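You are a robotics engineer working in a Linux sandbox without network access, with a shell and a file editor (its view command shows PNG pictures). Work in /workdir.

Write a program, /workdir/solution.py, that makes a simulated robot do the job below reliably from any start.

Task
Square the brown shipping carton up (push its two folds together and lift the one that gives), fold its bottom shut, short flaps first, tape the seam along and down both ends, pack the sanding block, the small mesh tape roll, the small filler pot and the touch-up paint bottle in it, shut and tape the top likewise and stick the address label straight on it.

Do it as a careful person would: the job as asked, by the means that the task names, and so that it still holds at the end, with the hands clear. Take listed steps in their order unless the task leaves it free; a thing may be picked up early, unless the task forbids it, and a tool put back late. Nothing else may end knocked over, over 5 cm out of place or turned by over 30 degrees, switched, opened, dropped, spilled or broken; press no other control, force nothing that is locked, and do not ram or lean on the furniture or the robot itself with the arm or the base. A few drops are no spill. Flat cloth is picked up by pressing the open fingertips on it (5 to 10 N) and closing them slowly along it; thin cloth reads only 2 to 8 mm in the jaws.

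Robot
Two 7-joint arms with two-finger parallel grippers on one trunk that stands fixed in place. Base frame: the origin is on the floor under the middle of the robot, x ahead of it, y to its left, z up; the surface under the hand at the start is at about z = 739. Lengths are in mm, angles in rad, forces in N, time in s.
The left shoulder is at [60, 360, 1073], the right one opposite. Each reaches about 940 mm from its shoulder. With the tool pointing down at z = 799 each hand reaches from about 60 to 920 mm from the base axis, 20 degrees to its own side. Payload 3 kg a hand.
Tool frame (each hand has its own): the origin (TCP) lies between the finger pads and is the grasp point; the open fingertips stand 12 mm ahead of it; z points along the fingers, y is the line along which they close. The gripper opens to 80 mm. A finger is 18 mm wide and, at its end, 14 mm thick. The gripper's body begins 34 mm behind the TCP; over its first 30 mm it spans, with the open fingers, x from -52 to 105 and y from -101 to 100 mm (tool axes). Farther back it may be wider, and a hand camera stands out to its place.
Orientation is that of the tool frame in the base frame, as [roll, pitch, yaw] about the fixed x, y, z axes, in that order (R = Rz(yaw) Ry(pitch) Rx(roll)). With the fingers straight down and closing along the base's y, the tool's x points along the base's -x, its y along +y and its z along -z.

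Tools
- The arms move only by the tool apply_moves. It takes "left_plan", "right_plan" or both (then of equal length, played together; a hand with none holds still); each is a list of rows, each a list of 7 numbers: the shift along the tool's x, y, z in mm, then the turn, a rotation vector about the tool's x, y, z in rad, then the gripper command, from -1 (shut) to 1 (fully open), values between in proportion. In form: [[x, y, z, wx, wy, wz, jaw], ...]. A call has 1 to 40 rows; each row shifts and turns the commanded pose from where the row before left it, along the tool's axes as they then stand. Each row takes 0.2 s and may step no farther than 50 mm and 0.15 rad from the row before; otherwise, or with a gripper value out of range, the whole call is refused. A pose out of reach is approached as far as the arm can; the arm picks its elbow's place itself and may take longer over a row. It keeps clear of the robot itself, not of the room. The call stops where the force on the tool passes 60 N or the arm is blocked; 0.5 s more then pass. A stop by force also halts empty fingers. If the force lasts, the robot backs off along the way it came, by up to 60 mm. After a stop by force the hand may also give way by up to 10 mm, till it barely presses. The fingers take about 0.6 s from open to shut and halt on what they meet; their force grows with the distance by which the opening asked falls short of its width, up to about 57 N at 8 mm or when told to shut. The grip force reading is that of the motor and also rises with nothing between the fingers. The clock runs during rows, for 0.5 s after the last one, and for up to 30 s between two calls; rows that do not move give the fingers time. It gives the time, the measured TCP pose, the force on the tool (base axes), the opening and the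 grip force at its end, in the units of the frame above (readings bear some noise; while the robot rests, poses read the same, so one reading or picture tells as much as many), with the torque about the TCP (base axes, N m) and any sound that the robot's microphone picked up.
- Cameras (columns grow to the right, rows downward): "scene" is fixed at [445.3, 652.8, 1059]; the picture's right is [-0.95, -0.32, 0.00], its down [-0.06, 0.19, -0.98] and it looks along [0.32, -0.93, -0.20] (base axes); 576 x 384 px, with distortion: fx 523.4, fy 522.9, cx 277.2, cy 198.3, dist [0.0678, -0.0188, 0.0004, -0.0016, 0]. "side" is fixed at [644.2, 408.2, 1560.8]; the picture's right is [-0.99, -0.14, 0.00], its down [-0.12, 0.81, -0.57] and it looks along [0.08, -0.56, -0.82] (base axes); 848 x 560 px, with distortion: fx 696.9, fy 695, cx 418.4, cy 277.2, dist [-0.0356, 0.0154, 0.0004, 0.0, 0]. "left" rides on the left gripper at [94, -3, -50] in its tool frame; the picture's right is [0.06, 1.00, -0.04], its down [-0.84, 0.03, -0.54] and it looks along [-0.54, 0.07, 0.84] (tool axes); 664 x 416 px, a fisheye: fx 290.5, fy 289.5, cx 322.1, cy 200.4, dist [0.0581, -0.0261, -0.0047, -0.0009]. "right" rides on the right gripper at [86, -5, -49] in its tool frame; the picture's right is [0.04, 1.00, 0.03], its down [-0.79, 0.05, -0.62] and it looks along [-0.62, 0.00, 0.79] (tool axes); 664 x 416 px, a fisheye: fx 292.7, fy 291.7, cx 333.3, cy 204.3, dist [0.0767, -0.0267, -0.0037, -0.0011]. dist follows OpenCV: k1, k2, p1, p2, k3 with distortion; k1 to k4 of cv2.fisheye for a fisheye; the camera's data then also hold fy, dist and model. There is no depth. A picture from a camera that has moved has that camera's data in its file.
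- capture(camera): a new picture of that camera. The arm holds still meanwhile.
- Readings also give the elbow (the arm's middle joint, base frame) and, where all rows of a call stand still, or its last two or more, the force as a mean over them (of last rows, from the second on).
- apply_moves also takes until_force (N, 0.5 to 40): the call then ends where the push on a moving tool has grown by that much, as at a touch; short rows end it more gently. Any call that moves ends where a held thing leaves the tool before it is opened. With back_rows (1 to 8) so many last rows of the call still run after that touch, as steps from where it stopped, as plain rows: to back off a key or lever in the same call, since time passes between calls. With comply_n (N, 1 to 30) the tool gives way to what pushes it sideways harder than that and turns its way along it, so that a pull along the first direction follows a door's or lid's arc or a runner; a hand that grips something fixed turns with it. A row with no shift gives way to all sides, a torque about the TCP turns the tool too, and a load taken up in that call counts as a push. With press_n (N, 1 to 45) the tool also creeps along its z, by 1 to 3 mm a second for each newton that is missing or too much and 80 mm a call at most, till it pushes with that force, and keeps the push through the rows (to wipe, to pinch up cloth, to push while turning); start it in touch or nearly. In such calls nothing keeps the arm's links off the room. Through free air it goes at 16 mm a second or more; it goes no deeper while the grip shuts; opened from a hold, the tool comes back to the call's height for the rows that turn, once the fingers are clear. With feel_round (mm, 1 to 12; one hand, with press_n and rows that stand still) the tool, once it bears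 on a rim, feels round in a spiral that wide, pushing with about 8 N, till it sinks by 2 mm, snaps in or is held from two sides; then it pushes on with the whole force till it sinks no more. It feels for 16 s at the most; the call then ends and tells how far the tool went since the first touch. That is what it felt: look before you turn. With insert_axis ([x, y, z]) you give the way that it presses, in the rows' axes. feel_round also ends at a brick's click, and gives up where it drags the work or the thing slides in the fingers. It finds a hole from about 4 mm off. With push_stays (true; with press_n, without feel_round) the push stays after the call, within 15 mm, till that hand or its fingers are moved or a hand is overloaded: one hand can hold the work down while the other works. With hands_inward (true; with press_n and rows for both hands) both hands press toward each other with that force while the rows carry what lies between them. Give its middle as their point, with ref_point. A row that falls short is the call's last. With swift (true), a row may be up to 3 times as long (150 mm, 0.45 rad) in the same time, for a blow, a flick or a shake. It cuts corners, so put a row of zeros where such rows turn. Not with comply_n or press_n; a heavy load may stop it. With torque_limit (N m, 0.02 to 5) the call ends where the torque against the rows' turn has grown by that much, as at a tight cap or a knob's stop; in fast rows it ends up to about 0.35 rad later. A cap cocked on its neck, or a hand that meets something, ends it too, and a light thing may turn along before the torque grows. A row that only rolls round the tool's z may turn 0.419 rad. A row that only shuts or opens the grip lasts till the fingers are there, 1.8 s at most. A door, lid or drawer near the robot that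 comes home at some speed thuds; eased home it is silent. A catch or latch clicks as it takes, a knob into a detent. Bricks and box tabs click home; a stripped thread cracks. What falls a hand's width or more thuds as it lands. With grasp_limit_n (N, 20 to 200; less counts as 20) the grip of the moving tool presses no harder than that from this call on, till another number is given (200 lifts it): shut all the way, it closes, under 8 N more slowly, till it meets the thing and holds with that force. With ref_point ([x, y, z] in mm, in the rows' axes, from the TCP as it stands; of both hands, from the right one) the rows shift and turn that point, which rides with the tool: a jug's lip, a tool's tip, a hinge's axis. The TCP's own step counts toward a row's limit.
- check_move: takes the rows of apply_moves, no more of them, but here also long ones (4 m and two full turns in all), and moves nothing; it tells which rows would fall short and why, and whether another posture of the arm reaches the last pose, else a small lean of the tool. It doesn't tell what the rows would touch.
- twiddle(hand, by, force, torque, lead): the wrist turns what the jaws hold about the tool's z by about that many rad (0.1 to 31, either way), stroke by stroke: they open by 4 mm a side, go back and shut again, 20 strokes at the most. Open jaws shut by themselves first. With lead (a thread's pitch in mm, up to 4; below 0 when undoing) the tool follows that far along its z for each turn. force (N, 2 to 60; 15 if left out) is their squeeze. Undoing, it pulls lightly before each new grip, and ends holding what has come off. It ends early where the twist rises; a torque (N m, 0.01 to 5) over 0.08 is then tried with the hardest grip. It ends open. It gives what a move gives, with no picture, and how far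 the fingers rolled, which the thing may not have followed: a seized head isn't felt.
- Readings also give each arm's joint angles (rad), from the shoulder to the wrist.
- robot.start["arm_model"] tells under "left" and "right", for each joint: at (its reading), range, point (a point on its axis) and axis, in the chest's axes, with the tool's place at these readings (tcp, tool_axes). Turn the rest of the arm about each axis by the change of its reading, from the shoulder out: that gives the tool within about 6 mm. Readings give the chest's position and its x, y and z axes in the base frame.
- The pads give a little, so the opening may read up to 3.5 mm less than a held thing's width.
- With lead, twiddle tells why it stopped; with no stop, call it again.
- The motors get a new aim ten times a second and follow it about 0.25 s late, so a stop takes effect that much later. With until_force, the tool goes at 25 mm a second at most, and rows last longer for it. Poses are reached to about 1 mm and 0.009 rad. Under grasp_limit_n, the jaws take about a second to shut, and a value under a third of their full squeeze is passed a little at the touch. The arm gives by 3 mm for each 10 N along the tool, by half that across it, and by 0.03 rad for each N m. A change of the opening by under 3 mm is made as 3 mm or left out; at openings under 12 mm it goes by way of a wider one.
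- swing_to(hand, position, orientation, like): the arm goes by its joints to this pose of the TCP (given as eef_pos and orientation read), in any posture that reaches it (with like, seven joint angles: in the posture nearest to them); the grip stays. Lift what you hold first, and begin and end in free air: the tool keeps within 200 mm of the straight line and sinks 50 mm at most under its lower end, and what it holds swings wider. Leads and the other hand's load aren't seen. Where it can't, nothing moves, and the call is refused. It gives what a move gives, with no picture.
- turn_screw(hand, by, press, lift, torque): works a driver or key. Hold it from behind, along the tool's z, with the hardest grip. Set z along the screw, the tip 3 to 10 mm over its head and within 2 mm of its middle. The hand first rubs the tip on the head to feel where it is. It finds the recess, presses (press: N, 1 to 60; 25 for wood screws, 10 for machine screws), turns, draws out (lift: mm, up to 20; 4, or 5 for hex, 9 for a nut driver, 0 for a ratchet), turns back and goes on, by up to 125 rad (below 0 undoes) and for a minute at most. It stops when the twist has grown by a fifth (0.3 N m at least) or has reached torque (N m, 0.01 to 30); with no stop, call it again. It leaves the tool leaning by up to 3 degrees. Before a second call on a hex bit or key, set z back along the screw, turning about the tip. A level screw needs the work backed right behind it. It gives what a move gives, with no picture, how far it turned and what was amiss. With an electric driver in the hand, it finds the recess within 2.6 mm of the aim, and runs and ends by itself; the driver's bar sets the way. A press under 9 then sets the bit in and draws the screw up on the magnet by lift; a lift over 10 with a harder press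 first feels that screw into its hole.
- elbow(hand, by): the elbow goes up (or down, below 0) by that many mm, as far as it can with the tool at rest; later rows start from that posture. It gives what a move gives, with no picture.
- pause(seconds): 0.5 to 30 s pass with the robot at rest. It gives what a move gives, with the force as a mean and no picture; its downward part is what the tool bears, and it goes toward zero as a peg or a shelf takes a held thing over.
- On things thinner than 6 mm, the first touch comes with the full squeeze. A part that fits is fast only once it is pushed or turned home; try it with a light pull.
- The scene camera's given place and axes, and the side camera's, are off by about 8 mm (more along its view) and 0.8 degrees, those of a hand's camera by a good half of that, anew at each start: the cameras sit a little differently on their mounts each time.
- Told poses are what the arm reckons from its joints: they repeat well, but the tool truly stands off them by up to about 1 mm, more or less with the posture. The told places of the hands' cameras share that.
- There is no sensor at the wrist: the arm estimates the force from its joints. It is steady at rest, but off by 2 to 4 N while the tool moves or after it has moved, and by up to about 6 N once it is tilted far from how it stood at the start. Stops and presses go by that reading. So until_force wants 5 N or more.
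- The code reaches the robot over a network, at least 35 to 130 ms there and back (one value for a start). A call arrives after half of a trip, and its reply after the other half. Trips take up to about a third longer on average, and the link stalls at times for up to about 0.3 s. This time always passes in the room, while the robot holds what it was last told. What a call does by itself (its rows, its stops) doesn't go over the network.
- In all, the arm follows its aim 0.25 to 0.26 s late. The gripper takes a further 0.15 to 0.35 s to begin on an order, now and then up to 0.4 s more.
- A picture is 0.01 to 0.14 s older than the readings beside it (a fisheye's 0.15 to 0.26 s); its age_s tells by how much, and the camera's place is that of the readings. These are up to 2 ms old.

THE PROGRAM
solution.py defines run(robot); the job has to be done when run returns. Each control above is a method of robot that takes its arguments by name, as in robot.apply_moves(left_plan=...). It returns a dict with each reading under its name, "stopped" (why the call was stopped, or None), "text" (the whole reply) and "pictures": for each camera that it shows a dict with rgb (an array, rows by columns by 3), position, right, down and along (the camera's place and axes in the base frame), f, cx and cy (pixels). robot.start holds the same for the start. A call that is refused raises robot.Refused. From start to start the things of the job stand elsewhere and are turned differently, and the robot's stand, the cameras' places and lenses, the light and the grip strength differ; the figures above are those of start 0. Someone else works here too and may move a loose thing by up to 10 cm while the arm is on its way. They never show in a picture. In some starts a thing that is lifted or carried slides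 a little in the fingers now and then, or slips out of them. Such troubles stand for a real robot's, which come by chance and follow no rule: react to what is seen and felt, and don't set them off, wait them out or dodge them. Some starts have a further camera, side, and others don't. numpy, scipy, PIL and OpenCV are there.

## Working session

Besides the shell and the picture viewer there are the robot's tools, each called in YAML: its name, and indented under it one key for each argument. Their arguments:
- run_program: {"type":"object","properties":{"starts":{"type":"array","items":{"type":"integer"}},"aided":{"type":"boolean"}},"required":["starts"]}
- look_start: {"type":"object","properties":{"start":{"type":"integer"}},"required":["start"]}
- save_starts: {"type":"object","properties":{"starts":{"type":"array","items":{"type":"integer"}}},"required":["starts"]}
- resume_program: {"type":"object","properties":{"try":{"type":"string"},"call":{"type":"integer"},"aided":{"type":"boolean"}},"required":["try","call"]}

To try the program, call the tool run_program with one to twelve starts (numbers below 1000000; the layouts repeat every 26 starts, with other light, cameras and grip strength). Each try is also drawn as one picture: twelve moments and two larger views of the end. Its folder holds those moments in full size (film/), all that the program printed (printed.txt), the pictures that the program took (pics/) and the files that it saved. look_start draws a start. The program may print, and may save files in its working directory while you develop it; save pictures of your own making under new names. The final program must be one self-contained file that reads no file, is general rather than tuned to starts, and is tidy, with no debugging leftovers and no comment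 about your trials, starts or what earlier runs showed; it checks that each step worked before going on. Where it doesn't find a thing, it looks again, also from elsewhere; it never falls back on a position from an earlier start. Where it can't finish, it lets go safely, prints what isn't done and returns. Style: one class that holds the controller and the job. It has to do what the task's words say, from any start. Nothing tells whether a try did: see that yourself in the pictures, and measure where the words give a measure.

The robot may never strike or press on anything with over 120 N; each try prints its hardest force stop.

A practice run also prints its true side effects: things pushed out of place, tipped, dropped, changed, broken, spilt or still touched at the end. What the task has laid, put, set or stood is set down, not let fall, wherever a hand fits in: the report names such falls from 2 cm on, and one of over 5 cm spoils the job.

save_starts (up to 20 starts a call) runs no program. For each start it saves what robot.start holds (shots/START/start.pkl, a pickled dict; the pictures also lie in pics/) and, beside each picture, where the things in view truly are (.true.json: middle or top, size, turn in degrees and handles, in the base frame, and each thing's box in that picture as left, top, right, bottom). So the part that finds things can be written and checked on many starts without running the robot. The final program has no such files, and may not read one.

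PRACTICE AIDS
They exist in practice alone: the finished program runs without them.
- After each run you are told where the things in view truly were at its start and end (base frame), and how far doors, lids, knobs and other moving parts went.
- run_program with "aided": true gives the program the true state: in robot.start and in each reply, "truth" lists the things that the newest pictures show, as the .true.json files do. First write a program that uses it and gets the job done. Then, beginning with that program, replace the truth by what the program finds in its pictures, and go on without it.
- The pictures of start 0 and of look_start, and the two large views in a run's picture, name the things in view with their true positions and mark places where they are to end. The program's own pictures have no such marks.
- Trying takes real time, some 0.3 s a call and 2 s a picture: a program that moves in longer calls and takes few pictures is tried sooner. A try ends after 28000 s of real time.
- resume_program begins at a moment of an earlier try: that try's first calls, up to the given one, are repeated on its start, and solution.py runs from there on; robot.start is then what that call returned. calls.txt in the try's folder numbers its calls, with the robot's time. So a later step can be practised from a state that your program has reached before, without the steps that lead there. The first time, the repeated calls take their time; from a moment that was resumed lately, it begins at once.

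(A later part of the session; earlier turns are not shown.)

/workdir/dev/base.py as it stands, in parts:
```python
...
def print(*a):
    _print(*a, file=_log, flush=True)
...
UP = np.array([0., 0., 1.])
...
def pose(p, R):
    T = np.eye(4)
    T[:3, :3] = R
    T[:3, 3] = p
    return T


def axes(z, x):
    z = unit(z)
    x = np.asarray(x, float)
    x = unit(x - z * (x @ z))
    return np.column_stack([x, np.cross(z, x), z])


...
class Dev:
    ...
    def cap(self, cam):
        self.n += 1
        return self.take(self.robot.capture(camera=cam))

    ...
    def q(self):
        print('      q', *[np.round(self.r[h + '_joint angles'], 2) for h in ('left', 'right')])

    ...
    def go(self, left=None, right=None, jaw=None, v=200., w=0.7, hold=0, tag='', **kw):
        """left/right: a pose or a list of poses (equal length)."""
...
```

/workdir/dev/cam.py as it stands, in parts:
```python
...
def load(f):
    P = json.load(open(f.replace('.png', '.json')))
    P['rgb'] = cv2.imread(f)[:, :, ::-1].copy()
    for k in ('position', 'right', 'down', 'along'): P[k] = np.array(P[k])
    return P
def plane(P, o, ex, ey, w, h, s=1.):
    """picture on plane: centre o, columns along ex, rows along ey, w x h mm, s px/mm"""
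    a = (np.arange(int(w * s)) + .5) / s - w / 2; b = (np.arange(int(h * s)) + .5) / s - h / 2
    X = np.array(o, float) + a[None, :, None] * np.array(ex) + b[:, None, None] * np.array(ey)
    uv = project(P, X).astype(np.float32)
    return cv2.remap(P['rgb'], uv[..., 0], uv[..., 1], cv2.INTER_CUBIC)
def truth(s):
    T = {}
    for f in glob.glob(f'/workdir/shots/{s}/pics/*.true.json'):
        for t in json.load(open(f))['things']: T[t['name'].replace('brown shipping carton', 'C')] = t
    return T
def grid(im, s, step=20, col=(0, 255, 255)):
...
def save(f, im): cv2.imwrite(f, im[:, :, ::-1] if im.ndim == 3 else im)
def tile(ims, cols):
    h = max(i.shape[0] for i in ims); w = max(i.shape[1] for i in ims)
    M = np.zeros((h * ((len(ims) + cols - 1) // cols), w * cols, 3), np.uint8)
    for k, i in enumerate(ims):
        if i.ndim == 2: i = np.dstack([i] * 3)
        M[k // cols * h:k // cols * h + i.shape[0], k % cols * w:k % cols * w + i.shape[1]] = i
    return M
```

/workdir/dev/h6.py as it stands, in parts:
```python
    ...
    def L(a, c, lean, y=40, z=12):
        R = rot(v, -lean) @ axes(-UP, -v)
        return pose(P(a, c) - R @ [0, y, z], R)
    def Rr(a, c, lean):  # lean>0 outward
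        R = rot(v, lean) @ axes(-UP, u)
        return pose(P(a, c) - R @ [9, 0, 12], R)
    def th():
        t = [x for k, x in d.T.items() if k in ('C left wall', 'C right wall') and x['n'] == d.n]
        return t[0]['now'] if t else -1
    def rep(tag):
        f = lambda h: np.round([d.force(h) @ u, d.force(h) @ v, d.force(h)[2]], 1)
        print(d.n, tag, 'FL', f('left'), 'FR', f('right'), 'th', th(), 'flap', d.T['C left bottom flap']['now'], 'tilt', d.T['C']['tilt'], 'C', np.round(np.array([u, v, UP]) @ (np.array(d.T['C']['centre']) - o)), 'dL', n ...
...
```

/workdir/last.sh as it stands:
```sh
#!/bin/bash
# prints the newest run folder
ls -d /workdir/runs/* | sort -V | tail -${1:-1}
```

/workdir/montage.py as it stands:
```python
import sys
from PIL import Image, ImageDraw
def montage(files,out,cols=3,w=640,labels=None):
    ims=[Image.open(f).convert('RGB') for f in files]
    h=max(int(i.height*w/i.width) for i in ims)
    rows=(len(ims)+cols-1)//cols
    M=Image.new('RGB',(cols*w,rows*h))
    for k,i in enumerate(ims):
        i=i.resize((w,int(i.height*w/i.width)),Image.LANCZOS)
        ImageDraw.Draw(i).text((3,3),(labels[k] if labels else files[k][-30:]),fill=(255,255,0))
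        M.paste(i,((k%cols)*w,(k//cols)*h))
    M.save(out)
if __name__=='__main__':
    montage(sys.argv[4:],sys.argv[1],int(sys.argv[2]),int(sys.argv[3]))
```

resume_program:
  try: "009_start8"
  call: 13
  aided: true

```text
start 8: the program ran to its end; ended at 53 s after 15 calls; force stops 0; side effects: none; picture: runs/011_start8/film.png
truly, at the start (base frame, mm): brown shipping carton middle [670.0, -77.0, 737.0], turned -107.0 degrees; sanding block middle [687.0, 216.0, 754.0], turned 61.0 degrees; brown shipping carton inside top [628.0, -64.0, 824.0], turned -107.0 degrees; small mesh tape roll middle [688.0, 297.0, 765.0], turned -178.0 degrees; small filler pot middle [836.0, 300.0, 767.0], turned -134.0 degrees; touch-up paint bottle middle [812.0, 216.0, 775.0], turned 78.0 degrees; address label middle [884.0, -267.0, 810.0], turned -86.0 degrees; brown shipping carton back bottom flap middle [530.0, -211.0, 747.0], turned to 0.0 degrees (shut 90.0, open 0.0); touch-up goods board middle [763.0, 259.0, 741.0], turned -96.0 degrees; brown shipping carton back wall middle [620.0, -239.0, 747.0], turned to 178.0 degrees (shut 90.0, open 0.0); brown shipping carton left bottom flap middle [595.0, -17.0, 744.0], turned to 0.0 degrees (shut 90.0, open 0.0); brown shipping carton back top flap middle [710.0, -267.0, 747.0], turned to 0.0 degrees (shut 90.0, open 0.0); brown shipping carton front bottom flap middle [581.0, -49.0, 737.0], turned to 0.0 degrees (shut 90.0, open 0.0); brown shipping carton left wall middle [681.0, -43.0, 744.0], turned to 2.0 degrees (shut 90.0, open 0.0); brown shipping carton front top flap middle [760.0, -105.0, 737.0], turned to 0.0 degrees (shut 90.0, open 0.0); red tape gun middle [702.0, -464.0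, 764.0], turned -39.0 degrees
truly, at the end (base frame, mm): brown shipping carton middle [675.0, -64.0, 853.0], turned -99.0 degrees; sanding block middle [687.0, 216.0, 754.0], turned 61.0 degrees; small mesh tape roll middle [688.0, 297.0, 765.0], turned -178.0 degrees; small filler pot middle [836.0, 300.0, 767.0], turned -134.0 degrees; touch-up paint bottle middle [812.0, 216.0, 775.0], turned 78.0 degrees; address label middle [884.0, -267.0, 810.0], turned -86.0 degrees; brown shipping carton left wall middle [666.0, -116.0, 971.0], turned to 73.4 degrees (shut 90.0, open 0.0); brown shipping carton left top flap middle [755.0, -130.0, 971.0], turned to 0.0 degrees (shut 90.0, open 0.0); brown shipping carton back wall middle [648.0, -236.0, 855.0], turned to 106.6 degrees (shut 90.0, open 0.0); brown shipping carton left bottom flap middle [583.0, -103.0, 950.0], turned to 28.1 degrees (shut 90.0, open 0.0); brown shipping carton back bottom flap middle [555.0, -221.0, 855.0], turned to 0.0 degrees (shut 90.0, open 0.0); brown shipping carton front top flap middle [767.0, -79.0, 853.0], turned to -0.0 degrees (shut 90.0, open 0.0); brown shipping carton front bottom flap middle [583.0, -45.0, 852.0], turned to -6.6 degrees (shut 90.0, open 0.0); brown shipping carton back top flap middle [740.0, -250.0, 855.0], turned to 0.1 degrees (shut 90.0, open 0.0); brown shipping carton right bottom flap middle [567.0, -170.0, 737.0], turned to 0.2 degrees (shut 90.0, open 0.0); red tape gun middle [702.0, -465.0, 764.0], turned -38.0 degrees
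truly, parts that move: brown shipping carton back bottom flap turns from 90 (shut) to 0 (open) degrees: 0 at the start, 0 to 0 on the way, 0 at the end; brown shipping carton back wall turns from 90 (shut) to 0 (open) degrees: 178 at the start, 89.8 to 178 on the way, 106.6 at the end; brown shipping carton left bottom flap turns from 90 (shut) to 0 (open) degrees: 0 at the start, 0 to 59.9 on the way, 28.1 at the end; brown shipping carton back top flap turns from 90 (shut) to 0 (open) degrees: 0 at the start, 0 to 0.1 on the way, 0.1 at the end; brown shipping carton front bottom flap turns from 90 (shut) to 0 (open) degrees: 0 at the start, -6.6 to 0 on the way, -6.6 at the end; brown shipping carton left wall turns from 90 (shut) to 0 (open) degrees: 2 at the start, 2 to 90.2 on the way, 73.4 at the end; brown shipping carton front top flap turns from 90 (shut) to 0 (open) degrees: 0 at the start, 0 to 0 on the way, -0 at the end; brown shipping carton left top flap turns from 90 (shut) to 0 (open) degrees: 0 at the start, 0 to 0 on the way, 0 at the end
```

```bash
cd /workdir && cat $(./last.sh)/log.txt; ls $(./last.sh)/pics
```

```text
1 over FL [-0.9 -1.9  6.8] FR [ 0.3 -0.5 -2.7] th 90.1 flap 0.0 tilt 90 C [-314.   -0.  124.] dL [-0.4  0. ] dR [0.1 0.1] 
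2 fold 20 FL [-2.1 -2.5  7.4] FR [-0.5 -3.4  7.1] th 89.9 flap 13.8 tilt 90 C [-314.    1.  124.] dL [-1.2 -0.3] dR [0.  2.4] 
3   back FL [-0.  -0.2  6. ] FR [-1. -1. -2.] th 90.2 flap 1.3 tilt 90 C [-313.    0.  124.] dL [-0.3 -0.2] dR [ 0.4 -0.6] 
      MISS right [1.07 0.37 2.59] 0.01
4 fold 40 FL [-2.4 -3.7  8.4] FR [-0.  -1.6  6.9] th 89.6 flap 32.8 tilt 90 C [-314.    1.  124.] dL [-2.  -0.1] dR [-0.7  2.6] 
5   back FL [ 0.4 -1.1  6.9] FR [-0.1  0.9 -2.1] th 90.0 flap 13.2 tilt 90 C [-313.    1.  124.] dL [-0.4 -0.1] dR [0.5 0.6] 
6 fold 60 FL [-1.3 -0.7  7.3] FR [ 0.3 -3.   4.1] th 89.7 flap 50.1 tilt 90 C [-313.    1.  124.] dL [-1.2 -0.1] dR [0.  1.6] 
7   back FL [-0.7  0.5  6.2] FR [-3.4  0.2 -1.5] th 89.9 flap 22.8 tilt 90 C [-313.    1.  124.] dL [-0.3 -0.1] dR [ 0.2 -0. ] 
8 fold 80 FL [-3.9  0.2  5.7] FR [ 3.1 -3.6  3.3] th 88.9 flap 59.9 tilt 89 C [-314.    2.  124.] dL [-3.2 -0.1] dR [0.7 0.7] 
9   back FL [-0.3  0.1  7. ] FR [-1.4 -1.  -3.4] th 89.5 flap 28.1 tilt 89 C [-312.    2.  124.] dL [-0.4  0.1] dR [-0.1 -0.2] 
10 fold FL [-3.9 -0.7  5.9] FR [ 2.1 -2.2 -0.4] th 88.5 flap 51.5 tilt 89 C [-311.    2.  124.] dL [-2.5 -0.2] dR [1.  0.2] 
12   back after 10 s FL [-1.9  0.5  5.5] FR [-2.4 -0.6 -1.1] th 89.0 flap 28.1 tilt 89 C [-311.    2.  124.] dL [-0.3 -0.5] dR [0.3 0.5] 
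      MISS left [-0.8   0.27 -4.34] 0.009
14 left off FL [ 0.6 -2.2  0.1] FR [-0.7  0.5 -2.6] th 73.4 flap 28.1 tilt 73 C [-304.    1.  118.] dL [-0.  -4.3] dR [-0.  -0.9] 
C {'n': 15}
C left wall {'now': 73.4, 'n': 15}
C left bottom flap {'now': 28.1, 'n': 15}
C left top flap {'now': 0.0, 'n': 15}
C front bottom flap {'now': -6.6, 'n': 15}
C front top flap {'now': -0.0, 'n': 15}
C back wall {'now': 106.6, 'n': 15}
C back top flap {'now': 0.1, 'n': 15}
C back bottom flap {'now': 0.0, 'n': 15}
C right wall {'now': 73.4, 'n': 15}
C right bottom flap {'now': 0.2, 'n': 15}
037_side.json
037_side.png
```

```bash
cd /workdir
ls pics; ls runs/*/pics | head -80
```

```text
runs/002_start0/pics:
000_left.json
000_left.png
000_right.json
000_right.png
000_scene.json
000_scene.png
000_side.json
000_side.png
002_right.json
002_right.png
004_right.json
004_right.png
007_right.json
007_right.png
010_right.json
010_right.png
013_right.json
013_right.png
014_side.json
014_side.png
015_scene.json
015_scene.png

runs/003_start12/pics:
000_left.json
000_left.png
000_right.json
000_right.png
000_scene.json
000_scene.png
000_side.json
000_side.png
007_left.json
007_left.png
008_right.json
008_right.png
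020_side.json
020_side.png
022_side.json
022_side.png
024_side.json
024_side.png

runs/004_start12/pics:
000_left.json
000_left.png
000_right.json
000_right.png
000_scene.json
000_scene.png
000_side.json
000_side.png
018_side.json
018_side.png
020_side.json
020_side.png
022_side.json
022_side.png

runs/005_start12/pics:
000_left.json
000_left.png
000_right.json
000_right.png
000_scene.json
000_scene.png
000_side.json
000_side.png

runs/006_start8/pics:
000_left.json
000_left.png
000_right.json
000_right.png
000_scene.json
000_scene.png
000_side.json
000_side.png
015_side.json
```

```bash
cd /workdir && python3 montage.py /tmp/m.png 2 664 runs/002_start0/pics/0{04,07,10,13}_right.png; ls /tmp/*.png
```

```text
/tmp/leaf.png
/tmp/m.png
```

View /tmp/m.png

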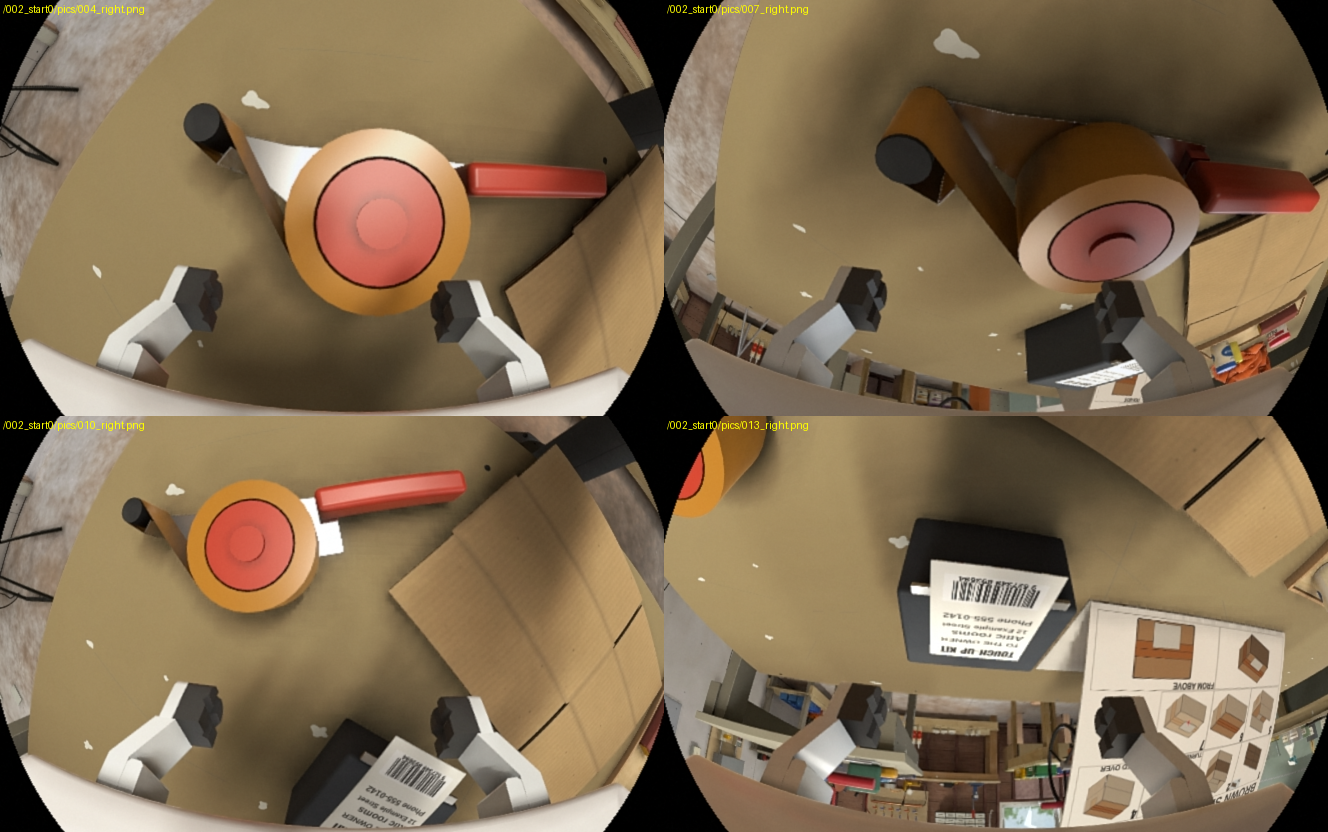

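```bash
cd /workdir && python3 - <<'EOF'
import sys; sys.path.insert(0,'dev')
from cam import *
g=truth(0)['red tape gun']; print(g)
a=np.radians(g['yaw']); ex=np.array([np.cos(a),np.sin(a),0]); ey=np.array([-ex[1],ex[0],0])
ims=[]
for f,dz in (('004',54),('007',54)):
    P=load(f'runs/002_start0/pics/{f}_right.png')
    o=np.array(g['centre'],float); o[2]=g['foot_top_z'][0]+dz
    print((P['position']-o)@ex,(P['position']-o)@ey,P['position'][2]-o[2])
    ims.append(grid(plane(P,o,ex,-ey,380,170,2.5),2.5))
P=load('runs/002_start0/pics/007_right.png'); A=cv2.resize(P['rgb'][70:270,195:385],None,fx=2.5,fy=2.1,interpolation=cv2.INTER_CUBIC)
P=load('runs/002_start0/pics/004_right.png'); B=cv2.resize(P['rgb'][90:240,170:330],(475,420),interpolation=cv2.INTER_CUBIC)
ims.append((np.clip((np.hstack([A,B])/255.)**.6,0,1)*255).astype(np.uint8))
save('/tmp/m.png',tile(ims,1))
EOF
```

```text
{'name': 'red tape gun', 'centre': [660.0, -570.0, 767.0], 'size': [307.0, 125.0, 58.0], 'yaw': -57.0, 'tilt': 0, 'foot_top_z': [738.0, 796.0], 'handles': [[595.0, -501.0, 767.0]], 'box': [-12, 157, 8, 240]}
68.96661375306427 -1.027709801280468 159.89999999999998
109.4500065388185 -119.72608766953252 95.39999999999998
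```

View /tmp/m.png

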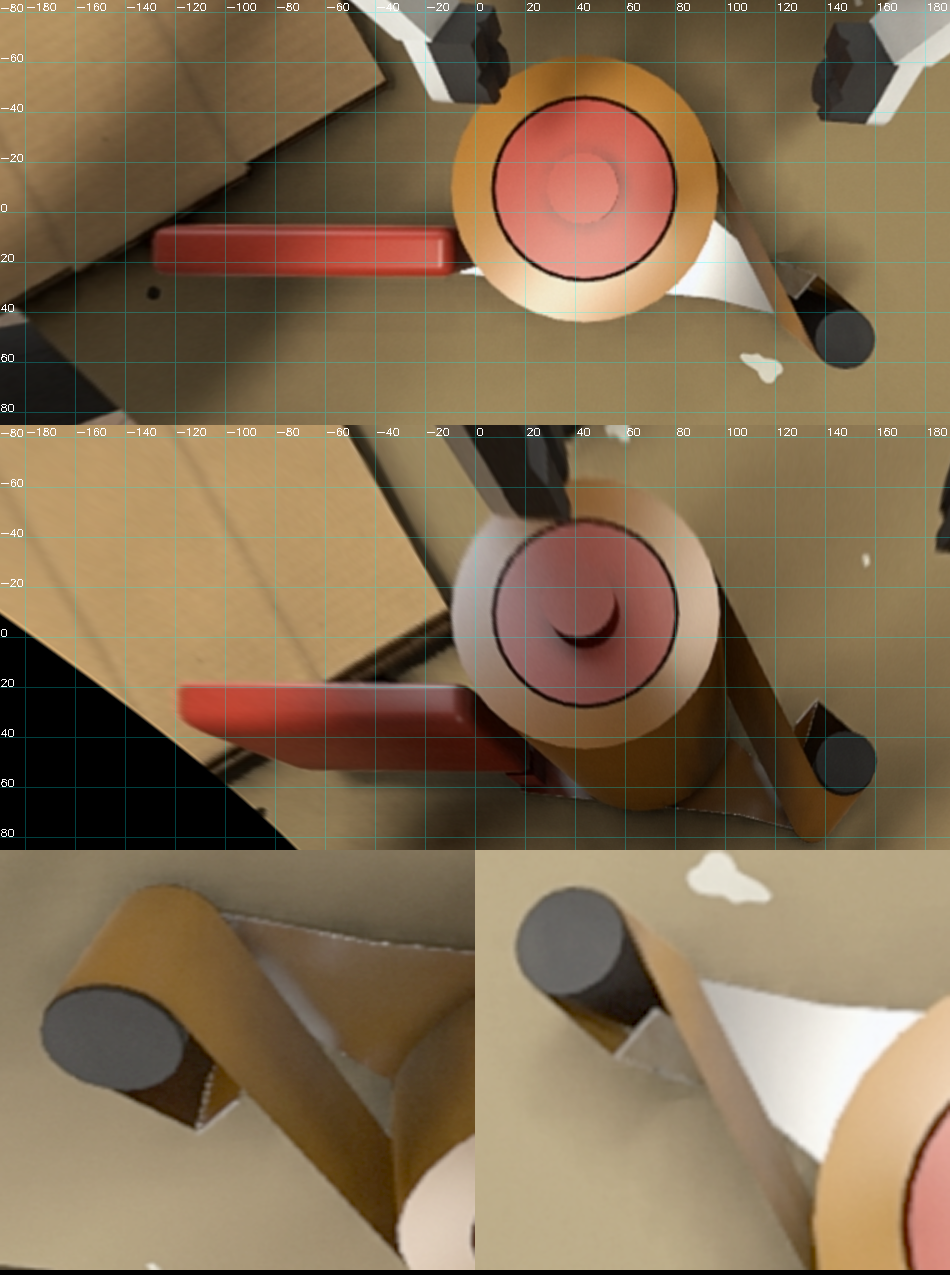

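```bash
cd /workdir
cat dev/h6.py > dev/e8.py; cat >> dev/e8.py <<'EOF'
    d.cmd['left'] = L(-420, 262 - 4.3, 60); d.cmd['right'] = Rr(-155, 245, 40)
    def top(a, k=3):
        t = np.radians(a)
        return Rr(-155 - 240 * np.cos(t), 8 - k + 240 * np.sin(t), 40)
    for m in (110, 125, 140, 155):
        d.go(right=[top(a, 2) for a in range(95, m + 1, 5)], v=100); rep(m)
        d.go(right=[top(a, 2) for a in range(m, 89, -5)], v=100); rep('  back')
        d.go(right=top(90, -1), v=100); rep('  lifted')
        if abs(th() - 90) > 3: break
EOF
python3 - <<'EOF'
s=open('/workdir/dev/e8.py').read()
i=s.index("    for m in (110")
s=s[:i]+'''    for m in (110, 125, 140):
        d.go(right=[top(a, 2) for a in range(m - 15, m + 1, 5)], v=100); rep(m)
    d.go(right=[top(a, 2) for a in range(140, 119, -5)], v=100); rep('  back')
    d.go(right=[top(a, 2) for a in range(120, 89, -5)], v=100); rep('  back')
    d.go(right=top(90, -20), v=100, hold=8); rep('  lifted')
    d.go(right=top(90, -21), v=100, hold=20); rep('  lifted')
'''
open('/workdir/dev/e8.py','w').write(s)
EOF
cat dev/base.py dev/e8.py > solution.py
```

```text
(no output)
```

resume_program:
  try: "010_start8"
  call: 15
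  aided: true

```text
start 8: the program ran to its end; ended at 44 s after 7 calls; force stops 0; side effects: none; picture: runs/012_start8/film.png
truly, at the start (base frame, mm): brown shipping carton middle [670.0, -77.0, 737.0], turned -107.0 degrees; sanding block middle [687.0, 216.0, 754.0], turned 61.0 degrees; brown shipping carton inside top [628.0, -64.0, 824.0], turned -107.0 degrees; small mesh tape roll middle [688.0, 297.0, 765.0], turned -178.0 degrees; small filler pot middle [836.0, 300.0, 767.0], turned -134.0 degrees; touch-up paint bottle middle [812.0, 216.0, 775.0], turned 78.0 degrees; address label middle [884.0, -267.0, 810.0], turned -86.0 degrees; brown shipping carton back bottom flap middle [530.0, -211.0, 747.0], turned to 0.0 degrees (shut 90.0, open 0.0); touch-up goods board middle [763.0, 259.0, 741.0], turned -96.0 degrees; brown shipping carton back wall middle [620.0, -239.0, 747.0], turned to 178.0 degrees (shut 90.0, open 0.0); brown shipping carton left bottom flap middle [595.0, -17.0, 744.0], turned to 0.0 degrees (shut 90.0, open 0.0); brown shipping carton back top flap middle [710.0, -267.0, 747.0], turned to 0.0 degrees (shut 90.0, open 0.0); brown shipping carton front bottom flap middle [581.0, -49.0, 737.0], turned to 0.0 degrees (shut 90.0, open 0.0); brown shipping carton left wall middle [681.0, -43.0, 744.0], turned to 2.0 degrees (shut 90.0, open 0.0); brown shipping carton front top flap middle [760.0, -105.0, 737.0], turned to 0.0 degrees (shut 90.0, open 0.0); red tape gun middle [702.0, -464.0, 764.0], turned -39.0 degrees
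truly, at the end (base frame, mm): brown shipping carton middle [594.0, -318.0, 854.0], turned 73.0 degrees; sanding block middle [687.0, 216.0, 754.0], turned 61.0 degrees; small mesh tape roll middle [688.0, 297.0, 765.0], turned -178.0 degrees; small filler pot middle [836.0, 300.0, 767.0], turned -134.0 degrees; touch-up paint bottle middle [812.0, 216.0, 775.0], turned 78.0 degrees; address label middle [884.0, -267.0, 810.0], turned -86.0 degrees; brown shipping carton front top flap middle [684.0, -345.0, 854.0], turned to 0.2 degrees (shut 90.0, open 0.0); brown shipping carton front bottom flap middle [504.0, -291.0, 854.0], turned to 0.2 degrees (shut 90.0, open 0.0); brown shipping carton right wall middle [648.0, -141.0, 797.0], turned to 41.7 degrees (shut 90.0, open 0.0); brown shipping carton right top flap middle [734.0, -167.0, 797.0], turned to 0.3 degrees (shut 90.0, open 0.0); brown shipping carton right bottom flap middle [561.0, -115.0, 797.0], turned to 0.2 degrees (shut 90.0, open 0.0); brown shipping carton back wall middle [631.0, -196.0, 737.0], turned to 138.3 degrees (shut 90.0, open 0.0); brown shipping carton left wall middle [578.0, -373.0, 794.0], turned to 41.7 degrees (shut 90.0, open 0.0); brown shipping carton back top flap middle [721.0, -223.0, 737.0], turned to -0.0 degrees (shut 90.0, open 0.0); brown shipping carton back bottom flap middle [541.0, -169.0, 737.0], turned to 0.0 degrees (shut 90.0, open 0.0); brown shipping carton left top flap middle [664.0, -399.0, 794.0], turned to 0.0 degrees (shut 90.0, open 0.0)
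truly, parts that move: brown shipping carton back bottom flap turns from 90 (shut) to 0 (open) degrees: 0 at the start, 0 to 0 on the way, 0 at the end; brown shipping carton back wall turns from 90 (shut) to 0 (open) degrees: 178 at the start, 71.6 to 178 on the way, 138.3 at the end; brown shipping carton left bottom flap turns from 90 (shut) to 0 (open) degrees: 0 at the start, 0 to 0 on the way, 0 at the end; brown shipping carton back top flap turns from 90 (shut) to 0 (open) degrees: 0 at the start, 0 to 0.1 on the way, -0 at the end; brown shipping carton front bottom flap turns from 90 (shut) to 0 (open) degrees: 0 at the start, 0 to 0.2 on the way, 0.2 at the end; brown shipping carton left wall turns from 90 (shut) to 0 (open) degrees: 2 at the start, 2 to 108.4 on the way, 41.7 at the end; brown shipping carton front top flap turns from 90 (shut) to 0 (open) degrees: 0 at the start, 0 to 0.2 on the way, 0.2 at the end; brown shipping carton left top flap turns from 90 (shut) to 0 (open) degrees: 0 at the start, 0 to 0 on the way, 0 at the end
```

```bash
cd /workdir && cat $(./last.sh)/log.txt; ls $(./last.sh)/pics
```

```text
1 110 FL [ 0.2 -2.  -1.4] FR [0.1 0.7 3.3] th 108.4 flap 0.0 tilt 110 C [-272.    0.  122.] dL [-0.7  0.3] dR [0.3 1.6] 
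2 125 FL [ 0.5 -1.7 -1.3] FR [-2.2  1.7  0.1] th 90.7 flap 0.0 tilt 129 C [-219.   -1.  202.] dL [-0.7  0.1] dR [ 0.  -0.5] 
3 140 FL [ 0.  -1.8 -1. ] FR [-2.6 -0.1 -1.8] th 41.7 flap 0.0 tilt 180 C [-37.  -2. 118.] dL [-0.8  0.1] dR [ 0.2 -1.4] 
4   back FL [-0.3 -1.9 -0.9] FR [-2.   0.5 -3.7] th 41.7 flap 0.0 tilt 180 C [-37.  -2. 118.] dL [-0.6  0.1] dR [-0.1 -0.3] 
5   back FL [ 0.5 -1.9 -0.7] FR [-0.3  0.2 -2.5] th 41.7 flap 0.0 tilt 180 C [-37.  -2. 118.] dL [-0.6  0.2] dR [ 0.5 -0.6] 
6   lifted FL [ 0.4 -1.3 -1.2] FR [-1.8 -0.2 -3.5] th 41.7 flap 0.0 tilt 180 C [-37.  -2. 118.] dL [-0.7  0.2] dR [-0.2 -0.8] 
7   lifted FL [ 0.4 -1.2 -1.2] FR [-0.9 -0.4 -5.6] th 41.7 flap 0.0 tilt 180 C [-37.  -2. 118.] dL [-0.7  0.2] dR [-0.1 -0.3] ls: cannot access '/workdir/runs/012_start8/pics': No such file or directory
```

```bash
cd /workdir
cat > dev/e9.py <<'EOF'

def run(robot):
    d = Dev(robot)
    d.state = lambda *a: None
    X = np.array([1., 0, 0]); Y = np.array([0, 1., 0])
    Lp = pose([480, 20, 1010], axes([0, -.83, -.55], [0, .55, -.83]))
    for k, x in enumerate((-X, Y, -Y)):
        d.go(Lp, pose([480, -230, 950], axes(-UP, x)), jaw={'right': (80, 80, 0)[k]}) if k < 2 else d.go(right=[pose([480, -230, 950], axes(-UP, -X)), pose([480, -230, 950], axes(-UP, x))], jaw={'right': 0})
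        d.cap('left'); d.q()
EOF
cat dev/base.py dev/e9.py > solution.py
```

```text
(no output)
```

run_program:
  starts: [8]
  aided: true

```text
start 8: the program ran to its end; ended at 12 s after 6 calls; force stops 0; side effects: none; picture: runs/013_start8/film.png
truly, at the start (base frame, mm): brown shipping carton middle [670.0, -77.0, 737.0], turned -107.0 degrees; sanding block middle [687.0, 216.0, 754.0], turned 61.0 degrees; brown shipping carton inside top [628.0, -64.0, 824.0], turned -107.0 degrees; small mesh tape roll middle [688.0, 297.0, 765.0], turned -178.0 degrees; small filler pot middle [836.0, 300.0, 767.0], turned -134.0 degrees; touch-up paint bottle middle [812.0, 216.0, 775.0], turned 78.0 degrees; address label middle [884.0, -267.0, 810.0], turned -86.0 degrees; brown shipping carton back bottom flap middle [530.0, -211.0, 747.0], turned to 0.0 degrees (shut 90.0, open 0.0); touch-up goods board middle [763.0, 259.0, 741.0], turned -96.0 degrees; brown shipping carton back wall middle [620.0, -239.0, 747.0], turned to 178.0 degrees (shut 90.0, open 0.0); brown shipping carton left bottom flap middle [595.0, -17.0, 744.0], turned to 0.0 degrees (shut 90.0, open 0.0); brown shipping carton back top flap middle [710.0, -267.0, 747.0], turned to 0.0 degrees (shut 90.0, open 0.0); brown shipping carton front bottom flap middle [581.0, -49.0, 737.0], turned to 0.0 degrees (shut 90.0, open 0.0); brown shipping carton left wall middle [681.0, -43.0, 744.0], turned to 2.0 degrees (shut 90.0, open 0.0); brown shipping carton front top flap middle [760.0, -105.0, 737.0], turned to 0.0 degrees (shut 90.0, open 0.0); red tape gun middle [702.0, -464.0, 764.0], turned -39.0 degrees
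truly, at the end (base frame, mm): brown shipping carton middle [670.0, -77.0, 737.0], turned -107.0 degrees; sanding block middle [687.0, 216.0, 754.0], turned 61.0 degrees; brown shipping carton inside top [628.0, -64.0, 824.0], turned -107.0 degrees; small mesh tape roll middle [688.0, 297.0, 765.0], turned -178.0 degrees; small filler pot middle [836.0, 300.0, 767.0], turned -134.0 degrees; touch-up paint bottle middle [812.0, 216.0, 775.0], turned 78.0 degrees; address label middle [884.0, -267.0, 810.0], turned -86.0 degrees; brown shipping carton back bottom flap middle [530.0, -211.0, 747.0], turned to 0.0 degrees (shut 90.0, open 0.0); brown shipping carton back wall middle [620.0, -239.0, 747.0], turned to 178.0 degrees (shut 90.0, open 0.0); brown shipping carton left bottom flap middle [595.0, -17.0, 744.0], turned to 0.0 degrees (shut 90.0, open 0.0); brown shipping carton front bottom flap middle [581.0, -49.0, 737.0], turned to 0.0 degrees (shut 90.0, open 0.0); brown shipping carton back top flap middle [710.0, -267.0, 747.0], turned to 0.0 degrees (shut 90.0, open 0.0); brown shipping carton right top flap middle [696.0, -299.0, 740.0], turned to -0.0 degrees (shut 90.0, open 0.0); brown shipping carton left wall middle [681.0, -43.0, 744.0], turned to 2.0 degrees (shut 90.0, open 0.0); brown shipping carton front top flap middle [760.0, -105.0, 737.0], turned to 0.0 degrees (shut 90.0, open 0.0); brown shipping carton left top flap middle [767.0, -70.0, 744.0], turned to 0.0 degrees (shut 90.0, open 0.0)
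truly, parts that move: brown shipping carton back bottom flap turns from 90 (shut) to 0 (open) degrees: 0 at the start, 0 to 0 on the way, 0 at the end; brown shipping carton back wall turns from 90 (shut) to 0 (open) degrees: 178 at the start, 178 to 178 on the way, 178 at the end; brown shipping carton left bottom flap turns from 90 (shut) to 0 (open) degrees: 0 at the start, 0 to 0 on the way, 0 at the end; brown shipping carton back top flap turns from 90 (shut) to 0 (open) degrees: 0 at the start, 0 to 0 on the way, 0 at the end; brown shipping carton front bottom flap turns from 90 (shut) to 0 (open) degrees: 0 at the start, 0 to 0 on the way, 0 at the end; brown shipping carton left wall turns from 90 (shut) to 0 (open) degrees: 2 at the start, 2 to 2 on the way, 2 at the end; brown shipping carton front top flap turns from 90 (shut) to 0 (open) degrees: 0 at the start, 0 to 0 on the way, 0 at the end; brown shipping carton left top flap turns from 90 (shut) to 0 (open) degrees: 0 at the start, 0 to 0 on the way, 0 at the end
```

```bash
cd /workdir && cat $(./last.sh)/log.txt; python3 - <<'EOF'
import sys,os; sys.path.insert(0,'dev')
from cam import *
D=os.popen('./last.sh').read().strip()
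ims=[]
for f in sorted(glob.glob(D+'/pics/*left.png'))[1:]:
    P=load(f); print(P['position'])
    ims.append(grid(plane(P,[480,-230,1050],[-1,0,0],[0,0,-1],280,300,2),2))
save('/tmp/m.png',tile(ims,3))
EOF
```

```text
[1]  t=3.2  | l [ 480.   20. 1011.] F [-2.6, 0.9, 0.1] gap 80.0 | r [ 479. -230.  950.] F [-0.1, 0.8, -0.3] gap 80.0
      q [ 0.58 -0.02 -0.07  2.41  1.46  0.82 -2.19] [ 0.17 -0.13  0.13  2.57  0.03  0.7   0.28]
[3]  t=6.4  | l [ 480.   20. 1011.] F [-2.3, 0.7, 0.0] gap 80.0 | r [ 480. -230.  950.] F [-1.3, 0.2, -1.1] gap 80.0
      q [ 0.58 -0.02 -0.07  2.41  1.46  0.82 -2.19] [ 0.05 -0.13  0.25  2.57  0.05  0.7   1.84]
[5]  t=11.9  | l [ 480.   20. 1011.] F [-2.8, 1.2, 0.1] gap 80.0 | r [ 480. -230.  950.] F [1.1, -0.8, -1.3] gap 0.0
      q [ 0.58 -0.02 -0.07  2.41  1.46  0.82 -2.19] [ 0.27 -0.13  0.03  2.57  0.    0.71 -1.27]
[476.3 105.6 963.9]
[476.  105.9 963.9]
[476.1 105.9 963.9]
```

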